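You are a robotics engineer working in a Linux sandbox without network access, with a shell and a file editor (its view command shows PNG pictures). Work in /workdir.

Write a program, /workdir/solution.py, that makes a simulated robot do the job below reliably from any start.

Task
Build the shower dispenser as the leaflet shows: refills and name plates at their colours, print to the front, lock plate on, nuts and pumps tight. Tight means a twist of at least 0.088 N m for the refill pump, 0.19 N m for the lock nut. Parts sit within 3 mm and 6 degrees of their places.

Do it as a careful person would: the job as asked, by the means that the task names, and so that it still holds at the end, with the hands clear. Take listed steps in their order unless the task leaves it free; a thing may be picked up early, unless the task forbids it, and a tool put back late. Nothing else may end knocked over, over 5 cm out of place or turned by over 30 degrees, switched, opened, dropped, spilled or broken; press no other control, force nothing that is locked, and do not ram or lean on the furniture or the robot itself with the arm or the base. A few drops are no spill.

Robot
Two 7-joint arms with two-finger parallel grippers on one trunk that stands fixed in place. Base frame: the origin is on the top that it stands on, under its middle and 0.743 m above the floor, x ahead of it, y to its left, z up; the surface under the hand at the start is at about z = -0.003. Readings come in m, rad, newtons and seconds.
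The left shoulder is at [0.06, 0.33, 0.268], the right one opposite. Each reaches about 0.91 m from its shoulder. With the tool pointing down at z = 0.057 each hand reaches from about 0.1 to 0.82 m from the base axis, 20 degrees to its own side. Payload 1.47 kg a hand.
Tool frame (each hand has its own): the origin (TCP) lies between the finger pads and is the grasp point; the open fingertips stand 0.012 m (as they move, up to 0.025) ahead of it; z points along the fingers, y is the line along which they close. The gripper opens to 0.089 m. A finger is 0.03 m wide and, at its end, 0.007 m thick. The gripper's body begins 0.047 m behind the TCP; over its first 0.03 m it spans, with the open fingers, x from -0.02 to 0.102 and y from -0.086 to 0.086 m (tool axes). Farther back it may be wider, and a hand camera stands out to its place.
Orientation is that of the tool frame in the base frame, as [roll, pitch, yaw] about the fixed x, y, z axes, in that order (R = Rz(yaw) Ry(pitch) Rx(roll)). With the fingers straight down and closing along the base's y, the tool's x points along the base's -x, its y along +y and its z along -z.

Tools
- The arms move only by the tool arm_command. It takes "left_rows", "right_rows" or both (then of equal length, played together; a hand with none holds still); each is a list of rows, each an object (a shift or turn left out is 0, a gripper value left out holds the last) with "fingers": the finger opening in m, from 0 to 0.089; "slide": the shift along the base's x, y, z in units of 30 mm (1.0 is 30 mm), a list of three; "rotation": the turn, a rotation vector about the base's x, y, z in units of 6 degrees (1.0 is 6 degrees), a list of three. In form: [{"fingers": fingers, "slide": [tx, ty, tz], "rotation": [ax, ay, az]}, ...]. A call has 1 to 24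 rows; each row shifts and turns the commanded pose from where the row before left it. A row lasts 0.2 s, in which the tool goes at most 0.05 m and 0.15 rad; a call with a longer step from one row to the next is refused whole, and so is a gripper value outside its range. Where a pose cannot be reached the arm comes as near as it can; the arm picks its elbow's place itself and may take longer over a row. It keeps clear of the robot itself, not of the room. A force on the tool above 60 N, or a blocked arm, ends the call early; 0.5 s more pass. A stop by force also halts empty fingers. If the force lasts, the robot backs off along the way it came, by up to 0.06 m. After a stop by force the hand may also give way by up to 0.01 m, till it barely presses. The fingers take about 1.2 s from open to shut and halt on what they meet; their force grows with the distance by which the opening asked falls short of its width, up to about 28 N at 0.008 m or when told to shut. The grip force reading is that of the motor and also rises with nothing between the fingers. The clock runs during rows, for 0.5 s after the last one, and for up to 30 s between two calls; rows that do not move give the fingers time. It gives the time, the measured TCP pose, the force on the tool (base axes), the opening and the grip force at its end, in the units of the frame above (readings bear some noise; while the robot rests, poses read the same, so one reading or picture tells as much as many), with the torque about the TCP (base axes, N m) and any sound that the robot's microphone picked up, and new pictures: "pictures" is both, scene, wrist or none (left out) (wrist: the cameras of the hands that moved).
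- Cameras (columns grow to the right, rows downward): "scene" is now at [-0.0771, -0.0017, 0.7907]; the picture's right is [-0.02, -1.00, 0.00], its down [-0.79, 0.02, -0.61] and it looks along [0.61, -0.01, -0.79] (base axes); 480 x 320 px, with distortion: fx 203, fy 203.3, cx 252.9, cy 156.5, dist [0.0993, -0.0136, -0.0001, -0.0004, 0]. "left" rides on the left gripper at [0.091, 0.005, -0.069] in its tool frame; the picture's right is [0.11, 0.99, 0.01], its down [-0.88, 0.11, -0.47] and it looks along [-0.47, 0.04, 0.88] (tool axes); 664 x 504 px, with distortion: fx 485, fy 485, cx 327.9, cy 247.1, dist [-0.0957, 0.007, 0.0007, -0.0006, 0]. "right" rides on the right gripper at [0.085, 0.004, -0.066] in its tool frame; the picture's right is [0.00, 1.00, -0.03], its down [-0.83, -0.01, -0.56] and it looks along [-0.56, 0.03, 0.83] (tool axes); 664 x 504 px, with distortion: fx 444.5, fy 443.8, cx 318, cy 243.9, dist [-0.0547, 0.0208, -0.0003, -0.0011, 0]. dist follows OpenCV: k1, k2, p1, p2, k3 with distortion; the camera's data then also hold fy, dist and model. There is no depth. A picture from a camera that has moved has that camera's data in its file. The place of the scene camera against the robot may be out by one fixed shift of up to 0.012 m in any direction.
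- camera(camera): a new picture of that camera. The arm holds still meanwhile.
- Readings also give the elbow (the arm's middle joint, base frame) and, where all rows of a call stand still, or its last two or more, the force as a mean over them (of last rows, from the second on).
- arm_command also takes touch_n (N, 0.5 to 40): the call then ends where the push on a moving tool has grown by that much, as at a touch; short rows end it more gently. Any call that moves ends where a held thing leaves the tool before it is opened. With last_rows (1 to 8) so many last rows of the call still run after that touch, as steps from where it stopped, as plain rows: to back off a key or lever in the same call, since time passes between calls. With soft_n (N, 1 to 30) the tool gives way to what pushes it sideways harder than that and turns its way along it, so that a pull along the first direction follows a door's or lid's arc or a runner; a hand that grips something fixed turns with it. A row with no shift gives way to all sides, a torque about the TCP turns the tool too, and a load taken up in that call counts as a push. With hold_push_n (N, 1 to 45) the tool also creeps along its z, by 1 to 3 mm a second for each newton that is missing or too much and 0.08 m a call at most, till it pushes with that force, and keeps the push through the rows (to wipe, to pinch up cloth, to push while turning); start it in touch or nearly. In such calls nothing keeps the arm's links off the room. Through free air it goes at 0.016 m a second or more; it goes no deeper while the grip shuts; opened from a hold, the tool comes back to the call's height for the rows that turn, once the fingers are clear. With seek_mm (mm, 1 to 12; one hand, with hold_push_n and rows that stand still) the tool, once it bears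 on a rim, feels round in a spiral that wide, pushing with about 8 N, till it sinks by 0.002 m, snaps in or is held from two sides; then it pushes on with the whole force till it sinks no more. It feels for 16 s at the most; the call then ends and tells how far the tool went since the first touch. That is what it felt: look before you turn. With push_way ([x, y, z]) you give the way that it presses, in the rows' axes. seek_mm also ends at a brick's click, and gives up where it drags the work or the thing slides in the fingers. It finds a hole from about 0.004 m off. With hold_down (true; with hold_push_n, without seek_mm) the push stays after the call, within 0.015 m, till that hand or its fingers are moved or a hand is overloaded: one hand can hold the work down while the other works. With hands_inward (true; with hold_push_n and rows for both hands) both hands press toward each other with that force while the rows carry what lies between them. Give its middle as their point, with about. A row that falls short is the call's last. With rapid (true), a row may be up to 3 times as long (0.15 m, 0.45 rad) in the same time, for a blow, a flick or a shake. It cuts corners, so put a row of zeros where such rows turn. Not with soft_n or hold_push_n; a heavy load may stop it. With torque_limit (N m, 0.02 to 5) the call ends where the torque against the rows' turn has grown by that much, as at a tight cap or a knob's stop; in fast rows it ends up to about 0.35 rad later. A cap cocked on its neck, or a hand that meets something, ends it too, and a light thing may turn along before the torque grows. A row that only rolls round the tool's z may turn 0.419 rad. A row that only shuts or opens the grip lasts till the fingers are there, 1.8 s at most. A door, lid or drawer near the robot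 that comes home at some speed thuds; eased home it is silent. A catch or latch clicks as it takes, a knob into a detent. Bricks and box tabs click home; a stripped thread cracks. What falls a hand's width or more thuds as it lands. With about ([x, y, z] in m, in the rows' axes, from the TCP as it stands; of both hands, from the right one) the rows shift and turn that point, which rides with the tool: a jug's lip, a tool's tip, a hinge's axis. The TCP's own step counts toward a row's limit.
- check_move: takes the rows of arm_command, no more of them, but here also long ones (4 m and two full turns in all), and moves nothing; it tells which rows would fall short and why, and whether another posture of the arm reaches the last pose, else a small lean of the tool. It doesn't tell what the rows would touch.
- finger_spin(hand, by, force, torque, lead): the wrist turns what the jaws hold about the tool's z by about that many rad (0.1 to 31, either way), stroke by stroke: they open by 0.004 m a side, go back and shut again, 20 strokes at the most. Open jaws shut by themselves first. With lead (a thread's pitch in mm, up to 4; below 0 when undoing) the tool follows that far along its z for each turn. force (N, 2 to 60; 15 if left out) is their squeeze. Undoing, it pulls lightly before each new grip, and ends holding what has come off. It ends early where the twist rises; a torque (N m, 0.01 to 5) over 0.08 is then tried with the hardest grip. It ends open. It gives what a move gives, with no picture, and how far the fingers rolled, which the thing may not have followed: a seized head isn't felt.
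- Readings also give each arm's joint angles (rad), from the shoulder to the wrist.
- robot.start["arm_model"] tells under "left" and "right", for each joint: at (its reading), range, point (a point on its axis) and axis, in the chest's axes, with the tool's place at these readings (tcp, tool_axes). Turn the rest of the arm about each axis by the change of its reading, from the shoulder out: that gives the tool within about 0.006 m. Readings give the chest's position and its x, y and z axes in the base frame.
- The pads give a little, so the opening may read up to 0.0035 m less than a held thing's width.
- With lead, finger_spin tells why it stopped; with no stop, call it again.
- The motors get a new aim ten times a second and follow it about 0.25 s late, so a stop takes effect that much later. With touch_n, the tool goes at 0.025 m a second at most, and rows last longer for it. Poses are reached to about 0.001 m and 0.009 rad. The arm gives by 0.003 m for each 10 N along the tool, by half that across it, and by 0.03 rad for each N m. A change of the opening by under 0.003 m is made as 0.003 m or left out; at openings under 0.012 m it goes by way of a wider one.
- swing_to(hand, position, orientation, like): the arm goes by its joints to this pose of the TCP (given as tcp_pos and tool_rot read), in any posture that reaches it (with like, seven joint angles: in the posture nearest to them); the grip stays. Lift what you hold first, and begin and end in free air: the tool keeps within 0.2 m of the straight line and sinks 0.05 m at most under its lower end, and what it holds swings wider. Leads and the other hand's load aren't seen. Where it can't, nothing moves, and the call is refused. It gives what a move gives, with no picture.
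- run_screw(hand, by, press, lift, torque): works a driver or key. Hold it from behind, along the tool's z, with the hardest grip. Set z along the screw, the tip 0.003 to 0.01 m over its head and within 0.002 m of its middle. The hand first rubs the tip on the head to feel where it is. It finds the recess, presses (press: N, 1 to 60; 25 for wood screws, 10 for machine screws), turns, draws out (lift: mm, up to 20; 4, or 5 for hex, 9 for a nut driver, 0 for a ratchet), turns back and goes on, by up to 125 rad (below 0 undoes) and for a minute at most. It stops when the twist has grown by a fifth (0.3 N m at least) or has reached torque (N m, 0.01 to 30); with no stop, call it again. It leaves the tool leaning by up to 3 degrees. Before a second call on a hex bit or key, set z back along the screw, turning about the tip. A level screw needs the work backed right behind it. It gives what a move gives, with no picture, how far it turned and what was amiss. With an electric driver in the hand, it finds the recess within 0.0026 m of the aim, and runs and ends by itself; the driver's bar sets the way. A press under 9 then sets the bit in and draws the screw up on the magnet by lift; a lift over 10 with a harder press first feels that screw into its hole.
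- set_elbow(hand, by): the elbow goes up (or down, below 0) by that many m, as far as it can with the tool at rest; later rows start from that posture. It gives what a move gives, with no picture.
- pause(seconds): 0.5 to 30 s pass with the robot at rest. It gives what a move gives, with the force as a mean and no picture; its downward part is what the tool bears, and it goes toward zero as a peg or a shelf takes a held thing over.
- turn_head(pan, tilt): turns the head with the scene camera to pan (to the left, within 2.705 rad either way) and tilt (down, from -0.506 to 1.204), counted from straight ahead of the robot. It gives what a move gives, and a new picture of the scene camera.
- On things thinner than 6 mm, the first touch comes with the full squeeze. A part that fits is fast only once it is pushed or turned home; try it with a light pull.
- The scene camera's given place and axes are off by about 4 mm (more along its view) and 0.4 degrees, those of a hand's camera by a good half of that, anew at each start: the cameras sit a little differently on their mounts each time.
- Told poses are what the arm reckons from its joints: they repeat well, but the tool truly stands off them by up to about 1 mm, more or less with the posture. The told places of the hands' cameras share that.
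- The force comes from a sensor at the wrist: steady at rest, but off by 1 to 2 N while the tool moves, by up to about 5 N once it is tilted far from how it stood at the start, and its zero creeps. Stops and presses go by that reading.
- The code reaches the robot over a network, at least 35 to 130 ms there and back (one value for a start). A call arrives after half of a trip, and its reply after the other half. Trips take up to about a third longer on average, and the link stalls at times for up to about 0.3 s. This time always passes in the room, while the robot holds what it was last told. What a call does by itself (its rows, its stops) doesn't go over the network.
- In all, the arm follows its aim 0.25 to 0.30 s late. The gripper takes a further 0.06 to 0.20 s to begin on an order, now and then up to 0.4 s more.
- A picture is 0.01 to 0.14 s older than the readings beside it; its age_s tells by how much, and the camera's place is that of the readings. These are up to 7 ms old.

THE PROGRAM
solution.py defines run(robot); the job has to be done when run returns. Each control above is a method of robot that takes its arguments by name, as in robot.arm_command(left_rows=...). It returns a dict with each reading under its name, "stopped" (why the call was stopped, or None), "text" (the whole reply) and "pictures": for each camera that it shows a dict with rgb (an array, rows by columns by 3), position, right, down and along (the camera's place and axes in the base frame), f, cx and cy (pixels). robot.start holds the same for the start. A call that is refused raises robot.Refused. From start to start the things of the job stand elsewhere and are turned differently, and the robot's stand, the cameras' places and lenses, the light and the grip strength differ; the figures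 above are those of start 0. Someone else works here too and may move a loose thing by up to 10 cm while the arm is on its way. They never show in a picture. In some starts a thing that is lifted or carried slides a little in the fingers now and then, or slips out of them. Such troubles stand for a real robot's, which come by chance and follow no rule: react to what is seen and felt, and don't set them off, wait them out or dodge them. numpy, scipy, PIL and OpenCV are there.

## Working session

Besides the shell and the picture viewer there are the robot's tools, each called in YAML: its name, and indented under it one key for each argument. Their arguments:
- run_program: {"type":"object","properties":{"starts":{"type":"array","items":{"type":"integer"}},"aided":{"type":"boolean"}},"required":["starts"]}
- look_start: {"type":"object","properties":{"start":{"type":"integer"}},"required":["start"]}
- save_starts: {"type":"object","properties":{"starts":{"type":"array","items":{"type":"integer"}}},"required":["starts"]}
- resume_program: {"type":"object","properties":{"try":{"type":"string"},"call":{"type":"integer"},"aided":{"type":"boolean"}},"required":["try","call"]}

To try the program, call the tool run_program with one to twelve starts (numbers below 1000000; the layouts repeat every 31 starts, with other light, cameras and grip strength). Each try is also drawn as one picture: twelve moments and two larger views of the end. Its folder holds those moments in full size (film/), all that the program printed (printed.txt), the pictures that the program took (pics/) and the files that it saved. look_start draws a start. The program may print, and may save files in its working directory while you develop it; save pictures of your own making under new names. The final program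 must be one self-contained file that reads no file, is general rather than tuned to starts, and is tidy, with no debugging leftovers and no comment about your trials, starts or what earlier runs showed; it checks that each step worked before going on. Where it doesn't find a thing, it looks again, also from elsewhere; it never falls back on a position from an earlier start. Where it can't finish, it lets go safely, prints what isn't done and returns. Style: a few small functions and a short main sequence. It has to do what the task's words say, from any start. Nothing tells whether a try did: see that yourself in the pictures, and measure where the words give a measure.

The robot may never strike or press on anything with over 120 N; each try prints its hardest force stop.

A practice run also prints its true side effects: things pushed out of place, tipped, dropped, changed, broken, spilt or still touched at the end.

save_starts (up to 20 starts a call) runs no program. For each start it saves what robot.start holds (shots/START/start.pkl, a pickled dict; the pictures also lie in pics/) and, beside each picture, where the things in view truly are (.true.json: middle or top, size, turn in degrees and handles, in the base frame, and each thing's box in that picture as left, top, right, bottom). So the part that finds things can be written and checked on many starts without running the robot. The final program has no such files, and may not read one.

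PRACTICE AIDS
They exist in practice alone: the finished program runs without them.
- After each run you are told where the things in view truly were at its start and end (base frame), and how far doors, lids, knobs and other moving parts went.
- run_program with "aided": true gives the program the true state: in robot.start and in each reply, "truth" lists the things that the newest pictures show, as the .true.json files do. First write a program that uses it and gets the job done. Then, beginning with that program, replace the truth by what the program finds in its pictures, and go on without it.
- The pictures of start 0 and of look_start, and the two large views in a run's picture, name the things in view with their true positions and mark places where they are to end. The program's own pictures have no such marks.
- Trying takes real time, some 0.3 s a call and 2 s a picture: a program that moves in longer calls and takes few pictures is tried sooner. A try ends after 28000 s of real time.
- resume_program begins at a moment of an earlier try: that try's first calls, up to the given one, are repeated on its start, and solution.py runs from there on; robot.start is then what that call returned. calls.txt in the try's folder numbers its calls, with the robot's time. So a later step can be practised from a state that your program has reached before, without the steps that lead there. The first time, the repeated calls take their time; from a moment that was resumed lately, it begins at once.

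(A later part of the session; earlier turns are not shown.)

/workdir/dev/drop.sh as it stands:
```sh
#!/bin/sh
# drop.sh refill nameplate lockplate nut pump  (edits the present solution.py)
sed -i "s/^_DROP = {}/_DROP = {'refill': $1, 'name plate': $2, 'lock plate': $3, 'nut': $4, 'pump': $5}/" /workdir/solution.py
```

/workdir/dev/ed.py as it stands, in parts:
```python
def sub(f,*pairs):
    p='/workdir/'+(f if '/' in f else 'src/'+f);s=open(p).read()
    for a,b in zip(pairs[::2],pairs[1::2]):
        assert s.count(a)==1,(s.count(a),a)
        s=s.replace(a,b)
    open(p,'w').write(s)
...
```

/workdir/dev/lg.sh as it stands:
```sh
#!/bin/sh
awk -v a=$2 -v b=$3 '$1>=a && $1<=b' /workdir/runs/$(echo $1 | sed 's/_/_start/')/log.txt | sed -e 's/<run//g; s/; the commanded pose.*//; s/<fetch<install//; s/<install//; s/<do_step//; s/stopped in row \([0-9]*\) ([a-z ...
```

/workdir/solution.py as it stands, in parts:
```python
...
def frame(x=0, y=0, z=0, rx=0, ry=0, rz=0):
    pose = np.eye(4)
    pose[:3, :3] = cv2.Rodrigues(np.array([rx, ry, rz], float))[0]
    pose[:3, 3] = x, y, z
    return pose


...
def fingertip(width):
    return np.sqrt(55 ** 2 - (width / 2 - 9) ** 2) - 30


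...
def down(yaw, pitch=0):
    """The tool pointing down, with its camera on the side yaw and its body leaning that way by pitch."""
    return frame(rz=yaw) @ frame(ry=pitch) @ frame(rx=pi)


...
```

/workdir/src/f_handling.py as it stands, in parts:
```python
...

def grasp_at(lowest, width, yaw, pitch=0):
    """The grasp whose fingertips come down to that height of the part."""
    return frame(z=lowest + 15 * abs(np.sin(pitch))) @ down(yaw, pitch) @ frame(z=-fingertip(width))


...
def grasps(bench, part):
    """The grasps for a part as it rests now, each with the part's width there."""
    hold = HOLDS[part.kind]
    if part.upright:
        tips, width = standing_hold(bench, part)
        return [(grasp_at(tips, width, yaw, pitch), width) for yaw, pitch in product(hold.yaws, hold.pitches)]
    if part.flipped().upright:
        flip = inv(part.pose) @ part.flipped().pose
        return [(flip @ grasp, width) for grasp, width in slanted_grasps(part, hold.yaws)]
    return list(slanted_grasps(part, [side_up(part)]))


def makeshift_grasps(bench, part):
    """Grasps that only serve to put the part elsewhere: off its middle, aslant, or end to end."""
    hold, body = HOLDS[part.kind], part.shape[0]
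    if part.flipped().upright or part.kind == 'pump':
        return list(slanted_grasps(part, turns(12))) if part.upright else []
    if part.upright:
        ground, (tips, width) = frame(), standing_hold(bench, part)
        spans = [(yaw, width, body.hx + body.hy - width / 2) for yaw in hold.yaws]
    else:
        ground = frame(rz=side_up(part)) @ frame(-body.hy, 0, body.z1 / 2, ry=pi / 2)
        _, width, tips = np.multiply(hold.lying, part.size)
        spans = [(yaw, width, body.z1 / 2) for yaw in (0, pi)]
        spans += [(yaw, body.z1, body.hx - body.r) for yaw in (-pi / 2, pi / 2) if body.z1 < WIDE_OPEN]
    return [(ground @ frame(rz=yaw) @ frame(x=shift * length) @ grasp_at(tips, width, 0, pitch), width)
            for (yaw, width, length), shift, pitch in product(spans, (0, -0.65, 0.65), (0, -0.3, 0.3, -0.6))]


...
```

```bash
cd /workdir; dev/lg.sh 039_65 493 522 190
```

```text
493 0 ## [-41.8 51.6]
494 999 move<fly<travel l [555.9 217.8 224.5] y-83.1 F [-1.1, -1.4, -0.5] T 0.14 w22.4 
495 999 REFUSED swing_to {'hand': 'left', 'position': [(0.5281143637576335), (0.004634092770966376), (0.22413021400312036)], 'orientation': [(-3.1415926535897927), (-0.9000000000000001), (-0
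495 999 SETBACK call<swing<fly it found no way there; nothing moved
496 1002 move<fly<travel l [556. 217.6 238.3] y-82.8 F [-0.4, -0.9, -1.4] T -0.02 w22.4 
497 1004 swing<fly<travel l [284.7 370.3 559.9] y45.8 F [-0.4, -1.2, -1.4] T -0.02 w22.4 [-0.2 -0.5 0. 1.5 -0. 2.2 0.6] 
498 1007 swing<fly<travel l [528. 4.4 237.6] y-42.0 F [-0.3, -0.9, -1.5] T -0.01 w22.4 [0.6 0.3 0. 1.6 -0. 1.2 -0.1] 
499 1010 move<fly<travel l [527.8 5. 224.7] y-41.7 F [-0.1, -0.5, 0.4] T 0.06 w22.0 
501 1011 FIT see_load<take_aim<insert brass nut 0.14 [542.6 -8.5 200.1] [48.1 0.2] d [0.1 0. 2. ] [-0. -0. 0.]
501 1011 FIT see_load<take_aim<insert brass nut 0.71 [544.1 -10. 196.3] [48.1 0.9] d [1.6 -1.5 1.2] [0.7 0.7 -0. ]
501 1011 FIT sight_stand<take_aim<insert stand 0.69 [579.7 -87.1 -1.7] [168.1 0. ] d [0.2 -0.3 0. ] [0. 0. -0.1]
502 1011 REFUSED swing_to {'hand': 'left', 'position': [(0.47308878930348), (-0.053318252111445676), (0.22317855928412572)], 'orientation': [(3.141592532770575), (-0.9175786642019274), (-0.7
502 1011 SETBACK call<swing<fly it found no way there; nothing moved
503 1014 move<fly<travel l [528.5 5. 239.8] y-41.6 F [-0.9, -1.2, -1.3] T -0.01 w22.0 
504 1017 swing<fly<travel l [285.6 369.7 560.1] y45.8 F [-0.6, -1.2, -1.2] T -0.02 w22.0 [-0.2 -0.5 -0. 1.5 0. 2.2 0.6] 
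505 1020 swing<fly<travel l [473.8 -52.3 239.1] y-41.7 F [-0.6, -1.2, -1.6] T -0.02 w22.0 [0.7 0.3 0. 1.6 -0. 1.2 0. ] 
506 1024 move<fly<travel l [473.2 -53.7 223.8] y-42.0 F [-0.5, -1.0, 0.2] T 0.13 w22.0 
507 1025 move<fly<travel l [473.1 -53.8 223.8] y-42.0 F [-0.4, -0.9, 0.2] T 0.12 w22.0 
508 1028 move<descend<insert l [472.8 -53.6 164.4] y-42.0 F [-0.5, -0.9, 0.0] T 0.13 w22.0 
510 1029 FIT see_load<take_aim<insert brass nut 0.78 [489.3 -68.4 136.8] [48.2 0.2] d [-0. -0. 0.1] [0. 0. -0.]
510 1029 FIT see_load<take_aim<insert brass nut 0.75 [489.7 -68.8 134.5] [48.2 0.2] d [0.3 -0.4 7.8] [-0. -0.1 -0. ]
510 1029 FIT sight_stand<take_aim<insert stand 0.68 [579.6 -87.1 -1.7] [167.9 0. ] d [-0.1 -0. 0. ] [0. 0. -0.3]
511 1032 insert<experiment<_run l [472.7 -53. 147. ] y-42.4 F [-1.2, -0.1, 1.6] T 0.15 w21.6 STOP7 touch
512 1034 insert<experiment<_run l [472.7 -53. 147. ] y-42.4 F [-3.5, 1.1, 4.8] T 0.15 w21.6 
513 1038 insert<experiment<_run l [467.9 -49.4 148.3] y-42.5 F [-1.6, -0.2, 0.7] T 0.14 w0.0 STOP2 the held thing left the tool
513 1038 TEXT ['the left tool went since the first touch: [-0.0049, 0.0034, 0.0013]']
513 1038 SETBACK call<insert<experiment the brass nut slipped out of the fingers
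513 1038 ## clock 1038.1 cpu 3
```

```bash
cd /workdir && cat > /tmp/e9.py <<'EOF'
from ed import *
sub('f_handling.py','''def grasp_at(lowest, width, yaw, pitch=0):
    """The grasp whose fingertips come down to that height of the part."""
    return frame(z=lowest + 15 * abs(np.sin(pitch))) @ down(yaw, pitch) @ frame(z=-fingertip(width))''',
'''def grasp_at(lowest, width, yaw, pitch=0, aside=0):
    """The grasp whose fingertips come down to that height of the part, that far beside its axis."""
    return frame(rz=yaw) @ frame(aside, 0, lowest + 15 * abs(np.sin(pitch))) @ down(0, pitch) @ frame(z=-fingertip(width))''',
"(grasp_at(tips, width, yaw, pitch), width) for","(grasp_at(tips, width, yaw, pitch, -9 * pitch), width) for",
"body.hx + body.hy - width / 2)","body.hx + body.hy - width / 2 - body.r)",
"ground @ frame(rz=yaw) @ frame(x=shift * length) @ grasp_at(tips, width, 0, pitch)","ground @ grasp_at(tips, width, yaw, pitch, shift * length - 9 * pitch)")
EOF
PYTHONPATH=dev python3 -B /tmp/e9.py; cd dev; python3 -B t13.py 0 > /tmp/a.out 2>&1 & python3 -B t13.py 1; wait; cat /tmp/a.out; cd ..; ./build.sh; dev/drop.sh 0 0 0 1 1; grep -n "^_DROP" solution.py
```

```text
11 | | | . RELAY brass nut | | 9s
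18 | . RELAY teal name plate | | | | 9s
1496 solution.py
1463:_DROP = {'refill': 0, 'name plate': 0, 'lock plate': 0, 'nut': 1, 'pump': 1}
```

run_program:
  starts: [5,7,8,10,12,14]

```text
start 5: the program ran to its end; ended at 2088 s after 1030 calls; force stops 0; side effects: none; picture: runs/040_start5/film.png
truly, at the start (base frame, m): dispenser stand middle [0.488, -0.062, 0.058], turned -110.0 degrees; shampoo refill middle [0.376, -0.324, 0.055], turned 26.0 degrees; shampoo plate middle [0.448, -0.248, 0.013], turned 96.0 degrees; conditioner refill middle [0.47, -0.337, 0.055], turned 99.0 degrees; conditioner plate middle [0.54, -0.255, 0.013], turned -91.0 degrees; body wash refill middle [0.53, -0.329, 0.055], turned -170.0 degrees; body wash plate middle [0.39, -0.254, 0.013], turned 93.0 degrees; lock plate middle [0.485, 0.27, 0.012], turned -5.0 degrees; lock nut middle [0.506, 0.203, 0.005], turned 44.0 degrees; lock nut middle [0.447, 0.226, 0.005], turned -14.0 degrees; refill pump middle [0.574, 0.155, 0.044], turned 92.0 degrees; refill pump middle [0.494, 0.152, 0.044], turned 61.0 degrees; refill pump middle [0.412, 0.15, 0.044], turned 126.0 degrees; pump tray middle [0.488, 0.209, 0.027], turned 92.0 degrees; bottle tray middle [0.459, -0.301, 0.001], turned 89.0 degrees; shower dispenser leaflet middle [0.183, 0.014, 0.127], turned 89.0 degrees
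truly, at the end (base frame, m): dispenser stand middle [0.487, -0.063, 0.058], turned -110.0 degrees; shampoo refill middle [0.519, -0.017, 0.064], turned -111.0 degrees; shampoo plate middle [0.471, 0.001, 0.022], turned -110.0 degrees; conditioner refill middle [0.5, -0.067, 0.064], turned -110.0 degrees; conditioner plate middle [0.452, -0.049, 0.022], turned -110.0 degrees; body wash refill middle [0.481, -0.117, 0.064], turned -112.0 degrees; body wash plate middle [0.433, -0.1, 0.022], turned -110.0 degrees; lock plate middle [0.5, -0.067, 0.104], turned 69.0 degrees; lock nut middle [0.532, 0.021, 0.114], turned 32.0 degrees; lock nut middle [0.467, -0.155, 0.114], turned 66.0 degrees; refill pump middle [0.496, 0.101, 0.011], turned -3.0 degrees; refill pump middle [0.497, -0.066, 0.105], turned -114.0 degrees; refill pump middle [0.478, -0.116, 0.105], turned -113.0 degrees
314 Once more, as something is in the way to the brass nut.
366 Once more, as the brass nut slipped out of the fingers.
969 Once more, as the pump slipped out of the fingers.
1029 Stopped, as no hand can take a pump to its seat. Not fitted: pump.
1030 clock 2088.4 cpu 285

start 7: the program ran to its end; ended at 2417 s after 1267 calls; force stops 0; side effects: none; picture: runs/040_start7/film.png
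truly, at the start (base frame, m): dispenser stand middle [0.538, 0.059, 0.07], turned 3.0 degrees; shampoo refill middle [0.596, -0.204, 0.066], turned 130.0 degrees; shampoo plate middle [0.59, -0.107, 0.02], turned 92.0 degrees; conditioner refill middle [0.428, -0.232, 0.066], turned -1.0 degrees; conditioner plate middle [0.49, -0.135, 0.02], turned 100.0 degrees; body wash refill middle [0.524, -0.245, 0.066], turned 42.0 degrees; body wash plate middle [0.44, -0.149, 0.02], turned -81.0 degrees; lock plate middle [0.563, 0.408, 0.019], turned 161.0 degrees; lock nut middle [0.614, 0.322, 0.012], turned 143.0 degrees; lock nut middle [0.509, 0.328, 0.012], turned 122.0 degrees; refill pump middle [0.635, 0.269, 0.055], turned 93.0 degrees; refill pump middle [0.548, 0.282, 0.055], turned 81.0 degrees; refill pump middle [0.462, 0.296, 0.055], turned 71.0 degrees; bottle tray middle [0.521, -0.186, 0.007], turned 97.0 degrees; shower dispenser leaflet middle [0.213, 0.045, 0.132], turned 86.0 degrees; pump tray middle [0.554, 0.344, 0.036], turned 81.0 degrees
truly, at the end (base frame, m): dispenser stand middle [0.537, 0.059, 0.07], turned 1.0 degrees; shampoo refill middle [0.479, 0.073, 0.076], turned 1.0 degrees; shampoo plate middle [0.479, 0.016, 0.031], turned 1.0 degrees; conditioner refill middle [0.537, 0.073, 0.076], turned 0.0 degrees; conditioner plate middle [0.537, 0.017, 0.031], turned 1.0 degrees; body wash refill middle [0.595, 0.074, 0.076], turned 1.0 degrees; body wash plate middle [0.597, 0.018, 0.031], turned 1.0 degrees; lock plate middle [0.537, 0.073, 0.12], turned 1.0 degrees; lock nut middle [0.435, 0.071, 0.13], turned -3.0 degrees; refill pump middle [0.493, 0.136, 0.019], turned -88.0 degrees; refill pump middle [0.537, 0.07, 0.121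], turned 7.0 degrees; refill pump middle [0.597, 0.071, 0.121], turned 23.0 degrees
437 Once more, as the brass nut slipped out of the fingers.
1208 Once more, as the pump slipped out of the fingers.
1266 Stopped, as no hand can take a pump to its seat. Not fitted: pump.
1267 clock 2416.9 cpu 279

start 8: the program ran to its end; ended at 2985 s after 1528 calls; force stops 0; side effects: none; picture: runs/040_start8/film.png
truly, at the start (base frame, m): dispenser stand middle [0.544, -0.003, 0.061], turned -169.0 degrees; shampoo refill middle [0.4, -0.304, 0.057], turned 98.0 degrees; shampoo plate middle [0.59, -0.185, 0.013], turned 90.0 degrees; conditioner refill middle [0.584, -0.304, 0.057], turned -174.0 degrees; conditioner plate middle [0.4, -0.193, 0.013], turned 101.0 degrees; body wash refill middle [0.517, -0.279, 0.057], turned 154.0 degrees; body wash plate middle [0.487, -0.181, 0.013], turned 95.0 degrees; lock plate middle [0.47, 0.353, 0.011], turned -172.0 degrees; lock nut middle [0.489, 0.297, 0.004], turned 136.0 degrees; lock nut middle [0.413, 0.298, 0.004], turned -159.0 degrees; refill pump middle [0.551, 0.22, 0.046], turned 89.0 degrees; refill pump middle [0.465, 0.222, 0.046], turned 89.0 degrees; refill pump middle [0.38, 0.224, 0.046], turned 89.0 degrees; bottle tray middle [0.504, -0.235, -0.001], turned 90.0 degrees; shower dispenser leaflet middle [0.183, -0.009, 0.125], turned 89.0 degrees; pump tray middle [0.463, 0.282, 0.028], turned 89.0 degrees
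truly, at the end (base frame, m): dispenser stand middle [0.51, 0.021, 0.061], turned -152.0 degrees; shampoo refill middle [0.567, 0.035, 0.067], turned -151.0 degrees; conditioner refill middle [0.517, 0.008, 0.067], turned -152.0 degrees; conditioner plate middle [0.491, 0.057, 0.028], turned -152.0 degrees; body wash refill middle [0.467, -0.017, 0.067], turned -152.0 degrees; body wash plate middle [0.475, 0.083, -0.005], turned -152.0 degrees; lock plate middle [0.518, 0.008, 0.109], turned 27.0 degrees; lock nut middle [0.429, -0.038, 0.12], turned 74.0 degrees; lock nut middle [0.605, 0.055, 0.12], turned 59.0 degrees; refill pump middle [0.515, 0.011, 0.11], turned -154.0 degrees; refill pump middle [0.566, 0.038, 0.11], turned -151.0 degrees; refill pump middle [0.329, 0.024, 0.011], turned 75.0 degrees
424 Once more, as the brass nut slipped out of the fingers.
581 Once more, as the pump slipped out of the fingers.
856 Once more, as the pump does not get tight.
961 Once more, as the pump does not get tight.
1422 Once more, as no pump is to be seen.
1464 Once more, as no pump is to be seen.
1527 Stopped, as no hand can take a pump to its seat. Not fitted: pump.
1528 clock 2985.4 cpu 521

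start 10: the program ran to its end; ended at 2110 s after 953 calls; force stops 0; side effects: none; picture: runs/040_start10/film.png
truly, at the start (base frame, m): dispenser stand middle [0.541, -0.001, 0.068], turned 54.0 degrees; shampoo refill middle [0.371, -0.279, 0.064], turned 66.0 degrees; shampoo plate middle [0.446, -0.192, 0.018], turned 84.0 degrees; conditioner refill middle [0.433, -0.303, 0.064], turned -126.0 degrees; conditioner plate middle [0.533, -0.201, 0.018], turned -90.0 degrees; body wash refill middle [0.553, -0.305, 0.064], turned -7.0 degrees; body wash plate middle [0.383, -0.181, 0.018], turned -92.0 degrees; lock plate middle [0.472, 0.349, 0.016], turned -160.0 degrees; lock nut middle [0.533, 0.267, 0.009], turned -172.0 degrees; lock nut middle [0.451, 0.243, 0.009], turned -122.0 degrees; refill pump middle [0.606, 0.25, 0.053], turned 117.0 degrees; refill pump middle [0.522, 0.222, 0.053], turned 94.0 degrees; refill pump middle [0.437, 0.194, 0.053], turned 141.0 degrees; pump tray middle [0.499, 0.28, 0.033], turned 108.0 degrees; shower dispenser leaflet middle [0.19, 0.072, 0.13], turned 86.0 degrees; bottle tray middle [0.451, -0.251, 0.004], turned 85.0 degrees
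truly, at the end (base frame, m): dispenser stand middle [0.541, -0.001, 0.068], turned 55.0 degrees; shampoo refill middle [0.495, -0.04, 0.074], turned 55.0 degrees; shampoo plate middle [0.541, -0.074, 0.028], turned 54.0 degrees; conditioner refill middle [0.529, 0.007, 0.074], turned 54.0 degrees; conditioner plate middle [0.575, -0.026, 0.028], turned 54.0 degrees; body wash refill middle [0.564, 0.054, 0.074], turned 55.0 degrees; lock plate middle [0.529, 0.008, 0.118], turned 54.0 degrees; lock nut middle [0.589, 0.091, 0.129], turned -174.0 degrees; lock nut middle [0.307, 0.099, 0.011], turned 13.0 degrees; refill pump middle [0.606, 0.25, 0.053], turned 117.0 degrees; refill pump middle [0.522, 0.222, 0.053], turned 94.0 degrees; refill pump middle [0.437, 0.194, 0.053], turned 141.0 degrees
340 Once more, as the brass nut slipped out of the fingers.
388 Once more, as the brass nut is not where it was expected.
434 Once more, as the brass nut is not where it was expected.
478 Once more, as the brass nut is not where it was expected.
621 Once more, as the brass nut is not where it was expected.
668 Once more, as the brass nut is not where it was expected.
714 Once more, as the brass nut is not where it was expected.
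760 Once more, as the brass nut is not where it was expected.
806 Once more, as the brass nut is not where it was expected.
852 Once more, as the brass nut is not where it was expected.
898 Once more, as the brass nut is not where it was expected.
951 Stopped, as the brass nut is not where it was expected. Not fitted: brass nut, pump, pump, pump.
953 clock 2109.7 cpu 644

start 12: the program ran to its end; ended at 3141 s after 1509 calls; force stops 0; side effects: none; picture: runs/040_start12/film.png
truly, at the start (base frame, m): dispenser stand middle [0.478, -0.11, 0.055], turned -33.0 degrees; shampoo refill middle [0.583, -0.366, 0.051], turned 131.0 degrees; shampoo plate middle [0.413, -0.25, 0.01], turned -101.0 degrees; conditioner refill middle [0.47, -0.382, 0.051], turned 16.0 degrees; conditioner plate middle [0.519, -0.272, 0.01], turned 78.0 degrees; body wash refill middle [0.394, -0.349, 0.051], turned -126.0 degrees; body wash plate middle [0.569, -0.282, 0.01], turned 90.0 degrees; lock plate middle [0.519, 0.258, 0.009], turned 9.0 degrees; lock nut middle [0.539, 0.186, 0.002], turned 133.0 degrees; lock nut middle [0.47, 0.2, 0.002], turned 68.0 degrees; refill pump middle [0.612, 0.14, 0.041], turned 93.0 degrees; refill pump middle [0.533, 0.136, 0.041], turned 93.0 degrees; refill pump middle [0.454, 0.132, 0.041], turned 93.0 degrees; shower dispenser leaflet middle [0.203, 0.037, 0.124], turned 93.0 degrees; bottle tray middle [0.496, -0.324, -0.002], turned 77.0 degrees; pump tray middle [0.527, 0.192, 0.024], turned 93.0 degrees
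truly, at the end (base frame, m): dispenser stand middle [0.478, -0.111, 0.055], turned -33.0 degrees; shampoo refill middle [0.441, -0.07, 0.06], turned -33.0 degrees; shampoo plate middle [0.413, -0.113, 0.019], turned -33.0 degrees; conditioner refill middle [0.485, -0.1, 0.06], turned -33.0 degrees; conditioner plate middle [0.458, -0.142, 0.019], turned -33.0 degrees; body wash refill middle [0.529, -0.129, 0.06], turned -33.0 degrees; body wash plate middle [0.502, -0.171, 0.019], turned -33.0 degrees; lock plate middle [0.485, -0.099, 0.1], turned -33.0 degrees; lock nut middle [0.408, -0.049, 0.109], turned -73.0 degrees; lock nut middle [0.563, -0.15, 0.109], turned -128.0 degrees; refill pump middle [0.623, -0.061, 0.008], turned -152.0 degrees; refill pump middle [0.483, -0.102, 0.101], turned -32.0 degrees; refill pump middle [0.527, -0.132, 0.101], turned -32.0 degrees
421 Once more, as the brass nut is not where it was expected.
474 Once more, as the brass nut slipped out of the fingers.
821 Once more, as the pump slipped out of the fingers.
1507 Stopped, as no hand can take a pump to its seat. Not fitted: pump.
1509 clock 3141.0 cpu 460

start 14: the program ran to its end; ended at 2670 s after 1360 calls; force stops 0; side effects: none; picture: runs/040_start14/film.png
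truly, at the start (base frame, m): dispenser stand middle [0.543, 0.017, 0.065], turned -21.0 degrees; shampoo refill middle [0.441, -0.302, 0.061], turned 43.0 degrees; shampoo plate middle [0.541, -0.19, 0.015], turned 87.0 degrees; conditioner refill middle [0.628, -0.289, 0.061], turned 12.0 degrees; conditioner plate middle [0.608, -0.19, 0.015], turned -85.0 degrees; body wash refill middle [0.55, -0.274, 0.061], turned -101.0 degrees; body wash plate middle [0.426, -0.194, 0.015], turned -85.0 degrees; lock plate middle [0.474, 0.341, 0.014], turned -179.0 degrees; lock nut middle [0.497, 0.274, 0.006], turned -10.0 degrees; lock nut middle [0.401, 0.271, 0.006], turned -151.0 degrees; refill pump middle [0.569, 0.21, 0.05], turned 91.0 degrees; refill pump middle [0.48, 0.208, 0.05], turned 82.0 degrees; refill pump middle [0.391, 0.208, 0.05], turned 132.0 degrees; shower dispenser leaflet middle [0.19, 0.006, 0.127], turned 89.0 degrees; pump tray middle [0.476, 0.271, 0.031], turned 91.0 degrees; bottle tray middle [0.533, -0.233, 0.002], turned 95.0 degrees
truly, at the end (base frame, m): dispenser stand middle [0.541, 0.017, 0.065], turned -21.0 degrees; shampoo refill middle [0.492, 0.053, 0.072], turned -21.0 degrees; shampoo plate middle [0.47, 0.0, 0.026], turned -21.0 degrees; conditioner refill middle [0.546, 0.031, 0.072], turned -23.0 degrees; conditioner plate middle [0.526, -0.022, 0.026], turned -21.0 degrees; body wash refill middle [0.602, 0.01, 0.072], turned -23.0 degrees; body wash plate middle [0.582, -0.043, 0.026], turned -21.0 degrees; lock plate middle [0.546, 0.031, 0.116], turned 159.0 degrees; lock nut middle [0.45, 0.068, 0.127], turned -125.0 degrees; refill pump middle [0.545, 0.028, 0.117], turned -23.0 degrees; refill pump middle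 [0.602, 0.006, 0.117], turned -7.0 degrees; refill pump middle [0.465, 0.171, 0.021], turned -73.0 degrees
121 Once more, as the teal refill slipped out of the fingers.
493 Once more, as the brass nut slipped out of the fingers.
538 Once more, as something is in the way to the brass nut.
582 Once more, as something is in the way to the brass nut.
626 Once more, as something is in the way to the brass nut.
670 Once more, as something is in the way to the brass nut.
714 Once more, as something is in the way to the brass nut.
857 Once more, as the pump slipped out of the fingers.
1301 Once more, as no pump is to be seen.
1359 Stopped, as no hand can take a pump to its seat. Not fitted: pump.
1360 clock 2669.9 cpu 558
```

```bash
cd /workdir; for s in 5 7 8 12 14; do echo == $s $(grep "CAL right" runs/040_start$s/log.txt | cut -c1-70); grep -E "FIT (check_seat|find_front<catch).*pump|DONE pump|##.*tight" runs/040_start$s/log.txt | sed 's/FIT check_seat<fasten<run pump/T/; s/FIT find_front<catch_anew<fasten pump/u/; s/d \[[^]]*\]//; s/  */ /g; s/\[ /[/g' | awk '{ $2=""; printf "%s | ", $0} /DONE/{print ""}' | sed -E 's/\[[0-9. -]+ ([0-9.]+) ?\] \[([-0-9.]+) [^]]*\] \[[^]]* ([-0-9.]+) ?\]/z\1 y\2 d\3/g'; done
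```

```text
== 5 76 120 CAL right [500.1 -67.7 -5.9] [-110.4 0. ] 0.9590 [-1.7 -1.2
642  T 0.76 z109.2 y-2.7 d-1. | 680  u 0.78 z114. y118.9 d-1.4 | 723  T 0.83 z109.1 y-116.9 d2.9 | 755  u 0.80 z114.2 y128.1 d1.4 | 802  T 0.85 z109.1 y-105.3 d-1.7 | 844  u 0.77 z114.4 y118.5 d-3.3 | 891  T 0.85 z109.1 y-113. d3.2 | 891  DONE pump | 
949  T 0.81 z109.9 y-114.5 d-1. | 949  DONE pump | 
== 7 76 117 CAL right [537.4 74.9 1. ] [3.1 0. ] 1.0449 [-1.7 -1.3 -3.9]
641  T 0.72 z126.4 y18.3 d1.3 | 673  u 0.73 z132.2 y-50.4 d-7.8 | 719  T 0.72 z126.3 y-17.4 d-3.8 | 751  u 0.74 z132.2 y-1.9 d0.6 | 801  T 0.76 z126.3 y16.1 d-2.6 | 833  u 0.74 z132.2 y-35.7 d-0.1 | 885  T 0.67 z126.4 y20.8 d1.4 | 885  DONE pump | 
953  T 0.73 z126.5 y16.5 d1.6 | 985  u 0.64 z132.3 y-52.7 d-2.1 | 1029  T 0.75 z126.5 y10.7 d4.5 | 1061  u 0.64 z132.3 y-87.4 d0.5 | 1111  T 0.65 z126.3 y-9.8 d-2.5 | 1143  u 0.72 z132.2 y-24.6 d1. | 1186  T 0.73 z126.5 y6.3 d1.4 | 1186  DONE pump | 
== 8 77 116 CAL right [547.5 -17.8 -7.4] [-168.9 0. ] 1.0198 [-1.1 -0.1
682  T 0.82 z115.3 y-155.7 d1.6 | 714  u 0.77 z121.5 y-92.8 d2.3 | 856  ## Once more, as the pump does not get tight. | 961  ## Once more, as the pump does not get tight. | 1032  T 0.74 z115.4 y140.6 d0.9 | 1064  u 0.75 z121.5 y122. d7.3 | 1117  T 0.79 z115.3 y35.3 d-2.5 | 1154  u 0.80 z121.2 y-142.9 d-1.1 | 1198  T 0.79 z115.4 y-113.6 d-0. | 1230  u 0.75 z121.4 y175.5 d-3.3 | 1279  T 0.80 z115.5 y-150.7 d4.7 | 1279  DONE pump | 
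1346  T 0.77 z115.3 y-149.5 d4.5 | 1378  u 0.80 z121.4 y176.3 d0.5 | 1422  T 0.81 z115.4 y-154.3 d1. | 1422  DONE pump | 
== 12 76 109 CAL right [485. -99.6 -7.5] [-33.1 0. ] 0.9480 [-0.4 1.1 -
663  T 0.68 z106.2 y26.6 d-0.1 | 700  u 0.77 z110.6 y-114.8 d-2.1 | 736  T 0.67 z106. y-33.2 d0.4 | 736  DONE pump | 
799  T 0.81 z106.5 y-31.9 d-2.9 | 799  DONE pump | 
== 14 78 117 CAL right [547.8 30.3 -5.7] [-20.8 0. ] 1.0634 [-4.3 -1. -
965  T 0.77 z122.5 y44.6 d-1.3 | 1007  u 0.79 z128.5 y-81. d-5. | 1065  T 0.74 z122.8 y-44.6 d-3.2 | 1097  u 0.81 z128.7 y-85.6 d-3.5 | 1150  T 0.81 z122.8 y4.1 d-0.4 | 1182  u 0.80 z128.7 y-138.2 d-0.2 | 1232  T 0.74 z122.7 y-20.1 d0.1 | 1232  DONE pump | 
1301  T 0.72 z122.5 y-23.5 d-0. | 1301  DONE pump | 
```

```bash
cd /workdir; dev/lg.sh 040_8 708 745 150 | grep -v "move<wind"; echo; for s in 5 7 14; do grep -E "  (catch_anew|move<catch|insert<run)" runs/040_start$s/log.txt | tail -12 | sed 's/<run//g; s/  */ /g' | cut -c1-130; echo; done;  grep -E "  (catch_anew|move<catch)" runs/037_start68/log.txt | head -4 | sed 's/<run//g; s/  */ /g' | cut -c1-130
```

```text
709 1388 roll<wind_up<unscrew l [603.8 -8.9 167.8] y-62.7 F [-1.3, -0.4, -0.1] T -0.03 w49.9 
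710 1390 grip<unscrew<catch_anew l [603.9 -8.7 167.3] y-62.4 F [-1.1, -0.1, 0.1] T 0.0 w22.0 
711 1392 roll<unscrew<catch_anew l [604.1 -8.4 167.4] y50.5 F [-1.3, -0.3, 0.2] T 0.0 w22.0 
712 1394 grip<catch_anew<fasten l [604.1 -8.4 167.4] y50.5 F [-1.0, -0.2, -0.1] T 0.0 w49.9 
714 1395 FIT find_front<catch_anew<fasten pump 0.77 [604.4 -7.9 121.5] [-92.8 0. ] d [0.2 0.9 0.4] [0. 0. 2.3]
716 1401 roll<wind_up<unscrew l [604. -9.3 167.6] y-168.3 F [-1.5, -0.2, -0.1] T 0.0 w49.9 
717 1403 grip<unscrew<catch_anew l [604. -8.5 167.9] y-168.2 F [-1.6, 1.3, 0.5] T -0.01 w21.5 
718 1407 roll<unscrew<catch_anew l [605.2 -9.6 168.4] y-7.8 F [-0.5, -0.7, -0.4] T -0.01 w0.0 STOP15 the held thing left the tool
719 1408 move<catch_anew<fasten l [605.3 -10. 175.1] y-8.0 F [-0.7, -0.5, -0.2] T -0.01 w0.0 
720 1411 catch_anew<fasten l [605.3 -9.7 166.4] y-8.0 F [-0.9, -0.6, 0.4] T -0.02 w0.0 
721 1413 grip<catch_anew<fasten l [605.3 -10. 166.3] y-8.2 F [-1.2, -0.3, 0.4] T -0.01 w49.6 
722 1414 move<fly<travel l [605.6 -9.6 220.2] y-8.2 F [-1.3, -0.3, 0.2] T -0.01 w49.6 
723 1415 swing<fly<travel l [604.1 -8.8 220.1] y-22.3 F [-1.0, -0.3, 0.0] T -0.02 w49.6 [0.6 0.6 -0. 1.2 0. 1.3 0.2] 
724 1416 grip<screw<fasten l [604.2 -8.8 220.4] y-22.2 F [-0.8, -0.2, 0.1] T -0.02 w55.7 
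725 1419 move<descend<screw l [604. -9.1 167.4] y-22.3 F [-1.2, -0.4, -0.2] T 0.0 w55.7 
726 1420 grip<wind_up<screw l [604. -9.1 167.4] y-22.3 F [-1.3, -0.5, -0.3] T 0.0 w49.6 
728 1422 roll<wind_up<screw l [604.5 -9. 168.2] y-7.7 F [-1.1, -0.2, 0.2] T -0.02 w49.6 
729 1423 grip<screw<fasten l [605.7 -7.6 168.6] y-7.8 F [1.2, 0.3, 0.4] T -0.07 w19.7 
730 1425 roll<screw<fasten l [601.9 -13.4 167.6] y-67.5 F [-0.2, -1.4, -0.2] T 0.01 w19.1 STOP7 torque
731 1426 grip<tighten<screw l [602. -13.4 167.5] y-67.4 F [-1.1, -0.6, -0.4] T -0.02 w0.0 
732 1427 roll<tighten<screw l [601.9 -13.5 167.5] y-68.4 F [-1.3, -0.9, 0.0] T -0.01 w0.0 
733 1428 roll<tighten<screw l [602.1 -13.5 167.5] y-69.9 F [-1.0, -0.9, 0.1] T -0.01 w0.0 
734 1429 roll<tighten<screw l [602.2 -13.4 167.5] y-71.5 F [-0.9, -0.5, 0.1] T -0.02 w0.0 
735 1430 roll<tighten<screw l [601.8 -13.6 167.5] y-72.8 F [-0.7, -0.5, 0.1] T -0.02 w0.0 
736 1430 roll<tighten<screw l [601.5 -13.6 167.5] y-74.1 F [-0.2, -2.7, -0.3] T 0.01 w0.0 
737 1431 roll<tighten<screw l [601.5 -13.6 167.5] y-75.7 F [-0.2, -2.0, 0.1] T 0.02 w0.0 
738 1432 roll<tighten<screw l [601.6 -13.7 167.4] y-77.2 F [-0.8, -1.0, -0.2] T -0.01 w0.0 
739 1433 roll<tighten<screw l [601.1 -13.6 167.4] y-78.9 F [-0.7, -2.0, -0.1] T 0.01 w0.0 
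740 1434 roll<tighten<screw l [601.2 -13.6 167.4] y-79.8 F [-0.8, -1.2, 0.0] T 0.01 w0.0 
741 1435 roll<tighten<screw l [601.3 -13.6 167.4] y-81.3 F [-0.7, -1.0, 0.0] T 0.0 w0.0 
742 1436 roll<tighten<screw l [601.5 -13.2 167.3] y-82.9 F [-0.8, -0.3, -0.2] T -0.02 w0.0 
743 1436 roll<tighten<screw l [601.6 -13.1 167.1] y-84.1 F [-0.9, 0.0, -0.2] T -0.01 w0.0 
744 1437 roll<tighten<screw l [601.6 -13.1 167. ] y-85.6 F [-1.1, 0.0, -0.2] T -0.01 w0.0 
745 1438 roll<tighten<screw l [601.6 -13.1 166.9] y-87.3 F [-1.2, 0.1, 0.1] T -0.01 w0.0 

608 1273 insert r [ 481.5 -116.5 165.8] y158.5 F [1.2, -1.2, 1.2] T 0.0 w20.5 stopped in row 7 (right hand): the force on the tool
609 1275 insert r [ 481.7 -116.4 165.8] y158.5 F [-0.1, -2.0, 4.8] T 0.0 w20.5 
610 1286 insert r [ 480.2 -116.6 159. ] y157.4 F [2.3, -1.8, 1.4] T 0.0 w20.5 stopped in row 2 (right hand): it sank and bears aga
685 1426 move<catch_anew<fasten r [ 481. -117.4 166.4] y37.1 F [0.9, -1.7, 0.5] T -0.01 w20.5 
686 1428 catch_anew<fasten r [ 480.9 -117.2 160. ] y37.1 F [1.4, -1.5, 0.3] T 0.01 w20.5 stopped in row 8 (right hand): the force 
760 1562 move<catch_anew<fasten r [ 480.8 -117. 166.1] y43.5 F [0.7, -1.3, 0.4] T -0.01 w20.5 
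761 1564 catch_anew<fasten r [ 481.2 -116.9 163.3] y43.5 F [1.0, -0.9, 1.1] T -0.01 w20.5 stopped in row 5 (right hand): the force
849 1721 move<catch_anew<fasten r [ 480.5 -117.9 166.1] y38.3 F [0.3, -1.1, 0.4] T 0.0 w20.5 
850 1723 catch_anew<fasten r [ 480.6 -117.9 160.6] y38.3 F [0.2, -1.5, 0.8] T 0.01 w20.5 stopped in row 5 (right hand): the force 
917 1842 insert l [499.8 -67.1 166.3] y51.9 F [0.5, 0.0, 1.2] T 0.03 w20.5 stopped in row 7 (left hand): the force on the tool cha
918 1844 insert l [499.9 -67.1 166.3] y51.9 F [-0.3, 0.9, 4.3] T 0.04 w20.5 
919 1847 insert l [500. -66.3 159.7] y51.9 F [0.1, -0.4, 1.0] T 0.03 w20.5 stopped in row 2 (left hand): it sank and bears again, 

679 1309 catch_anew<fasten l [595.1 76.8 180. ] y-116.7 F [-1.8, 0.2, 0.8] T -0.03 w22.0 stopped in row 10 (left hand): the force 
756 1448 move<catch_anew<fasten l [594.8 75.8 185.2] y-96.6 F [-1.5, 0.4, 0.1] T -0.03 w22.3 
757 1450 catch_anew<fasten l [594.7 75.9 179.5] y-96.6 F [-1.7, 0.2, 0.7] T -0.01 w22.3 stopped in row 7 (left hand): the force on
838 1593 move<catch_anew<fasten l [595.1 75.9 185.3] y-109.4 F [-1.3, 0.3, 0.1] T -0.02 w22.3 
839 1595 catch_anew<fasten l [594.9 75.9 179.2] y-109.4 F [-2.4, 0.2, 0.1] T -0.01 w22.3 stopped in row 8 (left hand): the force o
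910 1720 insert l [536.7 73.7 178.8] y-108.4 F [-2.2, 0.7, 2.6] T -0.01 w22.3 
990 1863 move<catch_anew<fasten l [536.8 73.4 185.9] y-123.8 F [-1.6, 0.0, 0.2] T -0.02 w22.3 
991 1865 catch_anew<fasten l [537. 73.4 180. ] y-123.8 F [-1.7, 0.5, 0.4] T -0.01 w22.3 stopped in row 8 (left hand): the force on
1066 2004 move<catch_anew<fasten l [536.7 73.7 185.9] y-102.6 F [-1.9, 0.1, 0.1] T -0.02 w22.3 
1067 2006 catch_anew<fasten l [537. 73.4 179.9] y-102.6 F [-1.9, 0.2, 0.5] T -0.02 w22.3 stopped in row 8 (left hand): the force o
1148 2158 move<catch_anew<fasten l [536.7 73.2 184.8] y-118.5 F [-2.5, 0.5, -0.2] T -0.03 w22.3 
1149 2161 catch_anew<fasten l [537.1 73. 178.8] y-118.5 F [-2.2, 0.7, 0.6] T -0.02 w22.3 stopped in row 13 (left hand): the force 

774 1554 insert l [445.4 71.8 168.7] y-36.1 F [-0.6, 0.9, -0.4] T -0.06 w27.6 stopped in row 5 (left hand): the force on the tool 
775 1555 insert l [445.1 72. 162.4] y-36.1 F [-0.6, 0.6, -0.5] T -0.04 w27.6 
920 1870 insert l [602.2 8.5 175.1] y-111.7 F [0.5, 1.2, 0.8] T -0.01 w22.9 stopped in row 17 (left hand): the force on the tool c
1018 2042 move<catch_anew<fasten l [602.5 9.1 181.8] y-10.4 F [0.2, 1.5, 0.4] T -0.03 w22.9 
1019 2044 catch_anew<fasten l [602.8 9.3 177. ] y-10.4 F [0.4, 2.0, 1.0] T -0.02 w22.9 stopped in row 5 (left hand): the force on 
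1102 2184 move<catch_anew<fasten l [602.9 8.9 182.5] y-151.7 F [0.2, 1.4, 0.3] T -0.03 w22.9 
1103 2186 catch_anew<fasten l [603.1 9.6 176.4] y-151.7 F [0.0, 3.3, 0.7] T -0.02 w22.9 stopped in row 9 (left hand): the force on
1187 2328 move<catch_anew<fasten l [602.9 9.5 182.3] y-11.5 F [0.1, 1.4, -0.2] T -0.03 w22.3 
1188 2330 catch_anew<fasten l [603.5 9.4 176.4] y-11.5 F [0.5, 1.8, 0.2] T -0.01 w22.3 stopped in row 9 (left hand): the force on 
1258 2447 insert l [547.5 30.9 182. ] y-178.6 F [0.2, 1.5, 1.1] T -0.02 w22.9 stopped in row 9 (left hand): the force on the tool 
1259 2448 insert l [547.6 30.8 182. ] y-178.6 F [-1.1, 2.5, 4.2] T 0.0 w22.9 
1260 2452 insert l [546. 32. 175.2] y-178.6 F [0.2, 1.1, 1.0] T -0.02 w22.9 stopped in row 2 (left hand): it sank and bears again,

551 1196 move<catch_anew<experiment l [552.4 36. 170.2] y-153.2 F [0.1, -0.8, -0.1] T -0.01 w20.4 
552 1198 catch_anew<experiment<_run l [552.5 36. 164.2] y-153.3 F [-0.2, -0.9, -0.7] T -0.01 w20.4 stopped in row 8 (left hand): t
643 1362 move<catch_anew<experiment l [552.6 35.7 169.7] y-84.3 F [0.2, -0.7, -0.5] T -0.02 w20.4 
644 1364 catch_anew<experiment<_run l [552.7 35.8 163.6] y-84.4 F [0.0, -0.3, -0.3] T -0.01 w20.4 stopped in row 8 (left hand): th
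```

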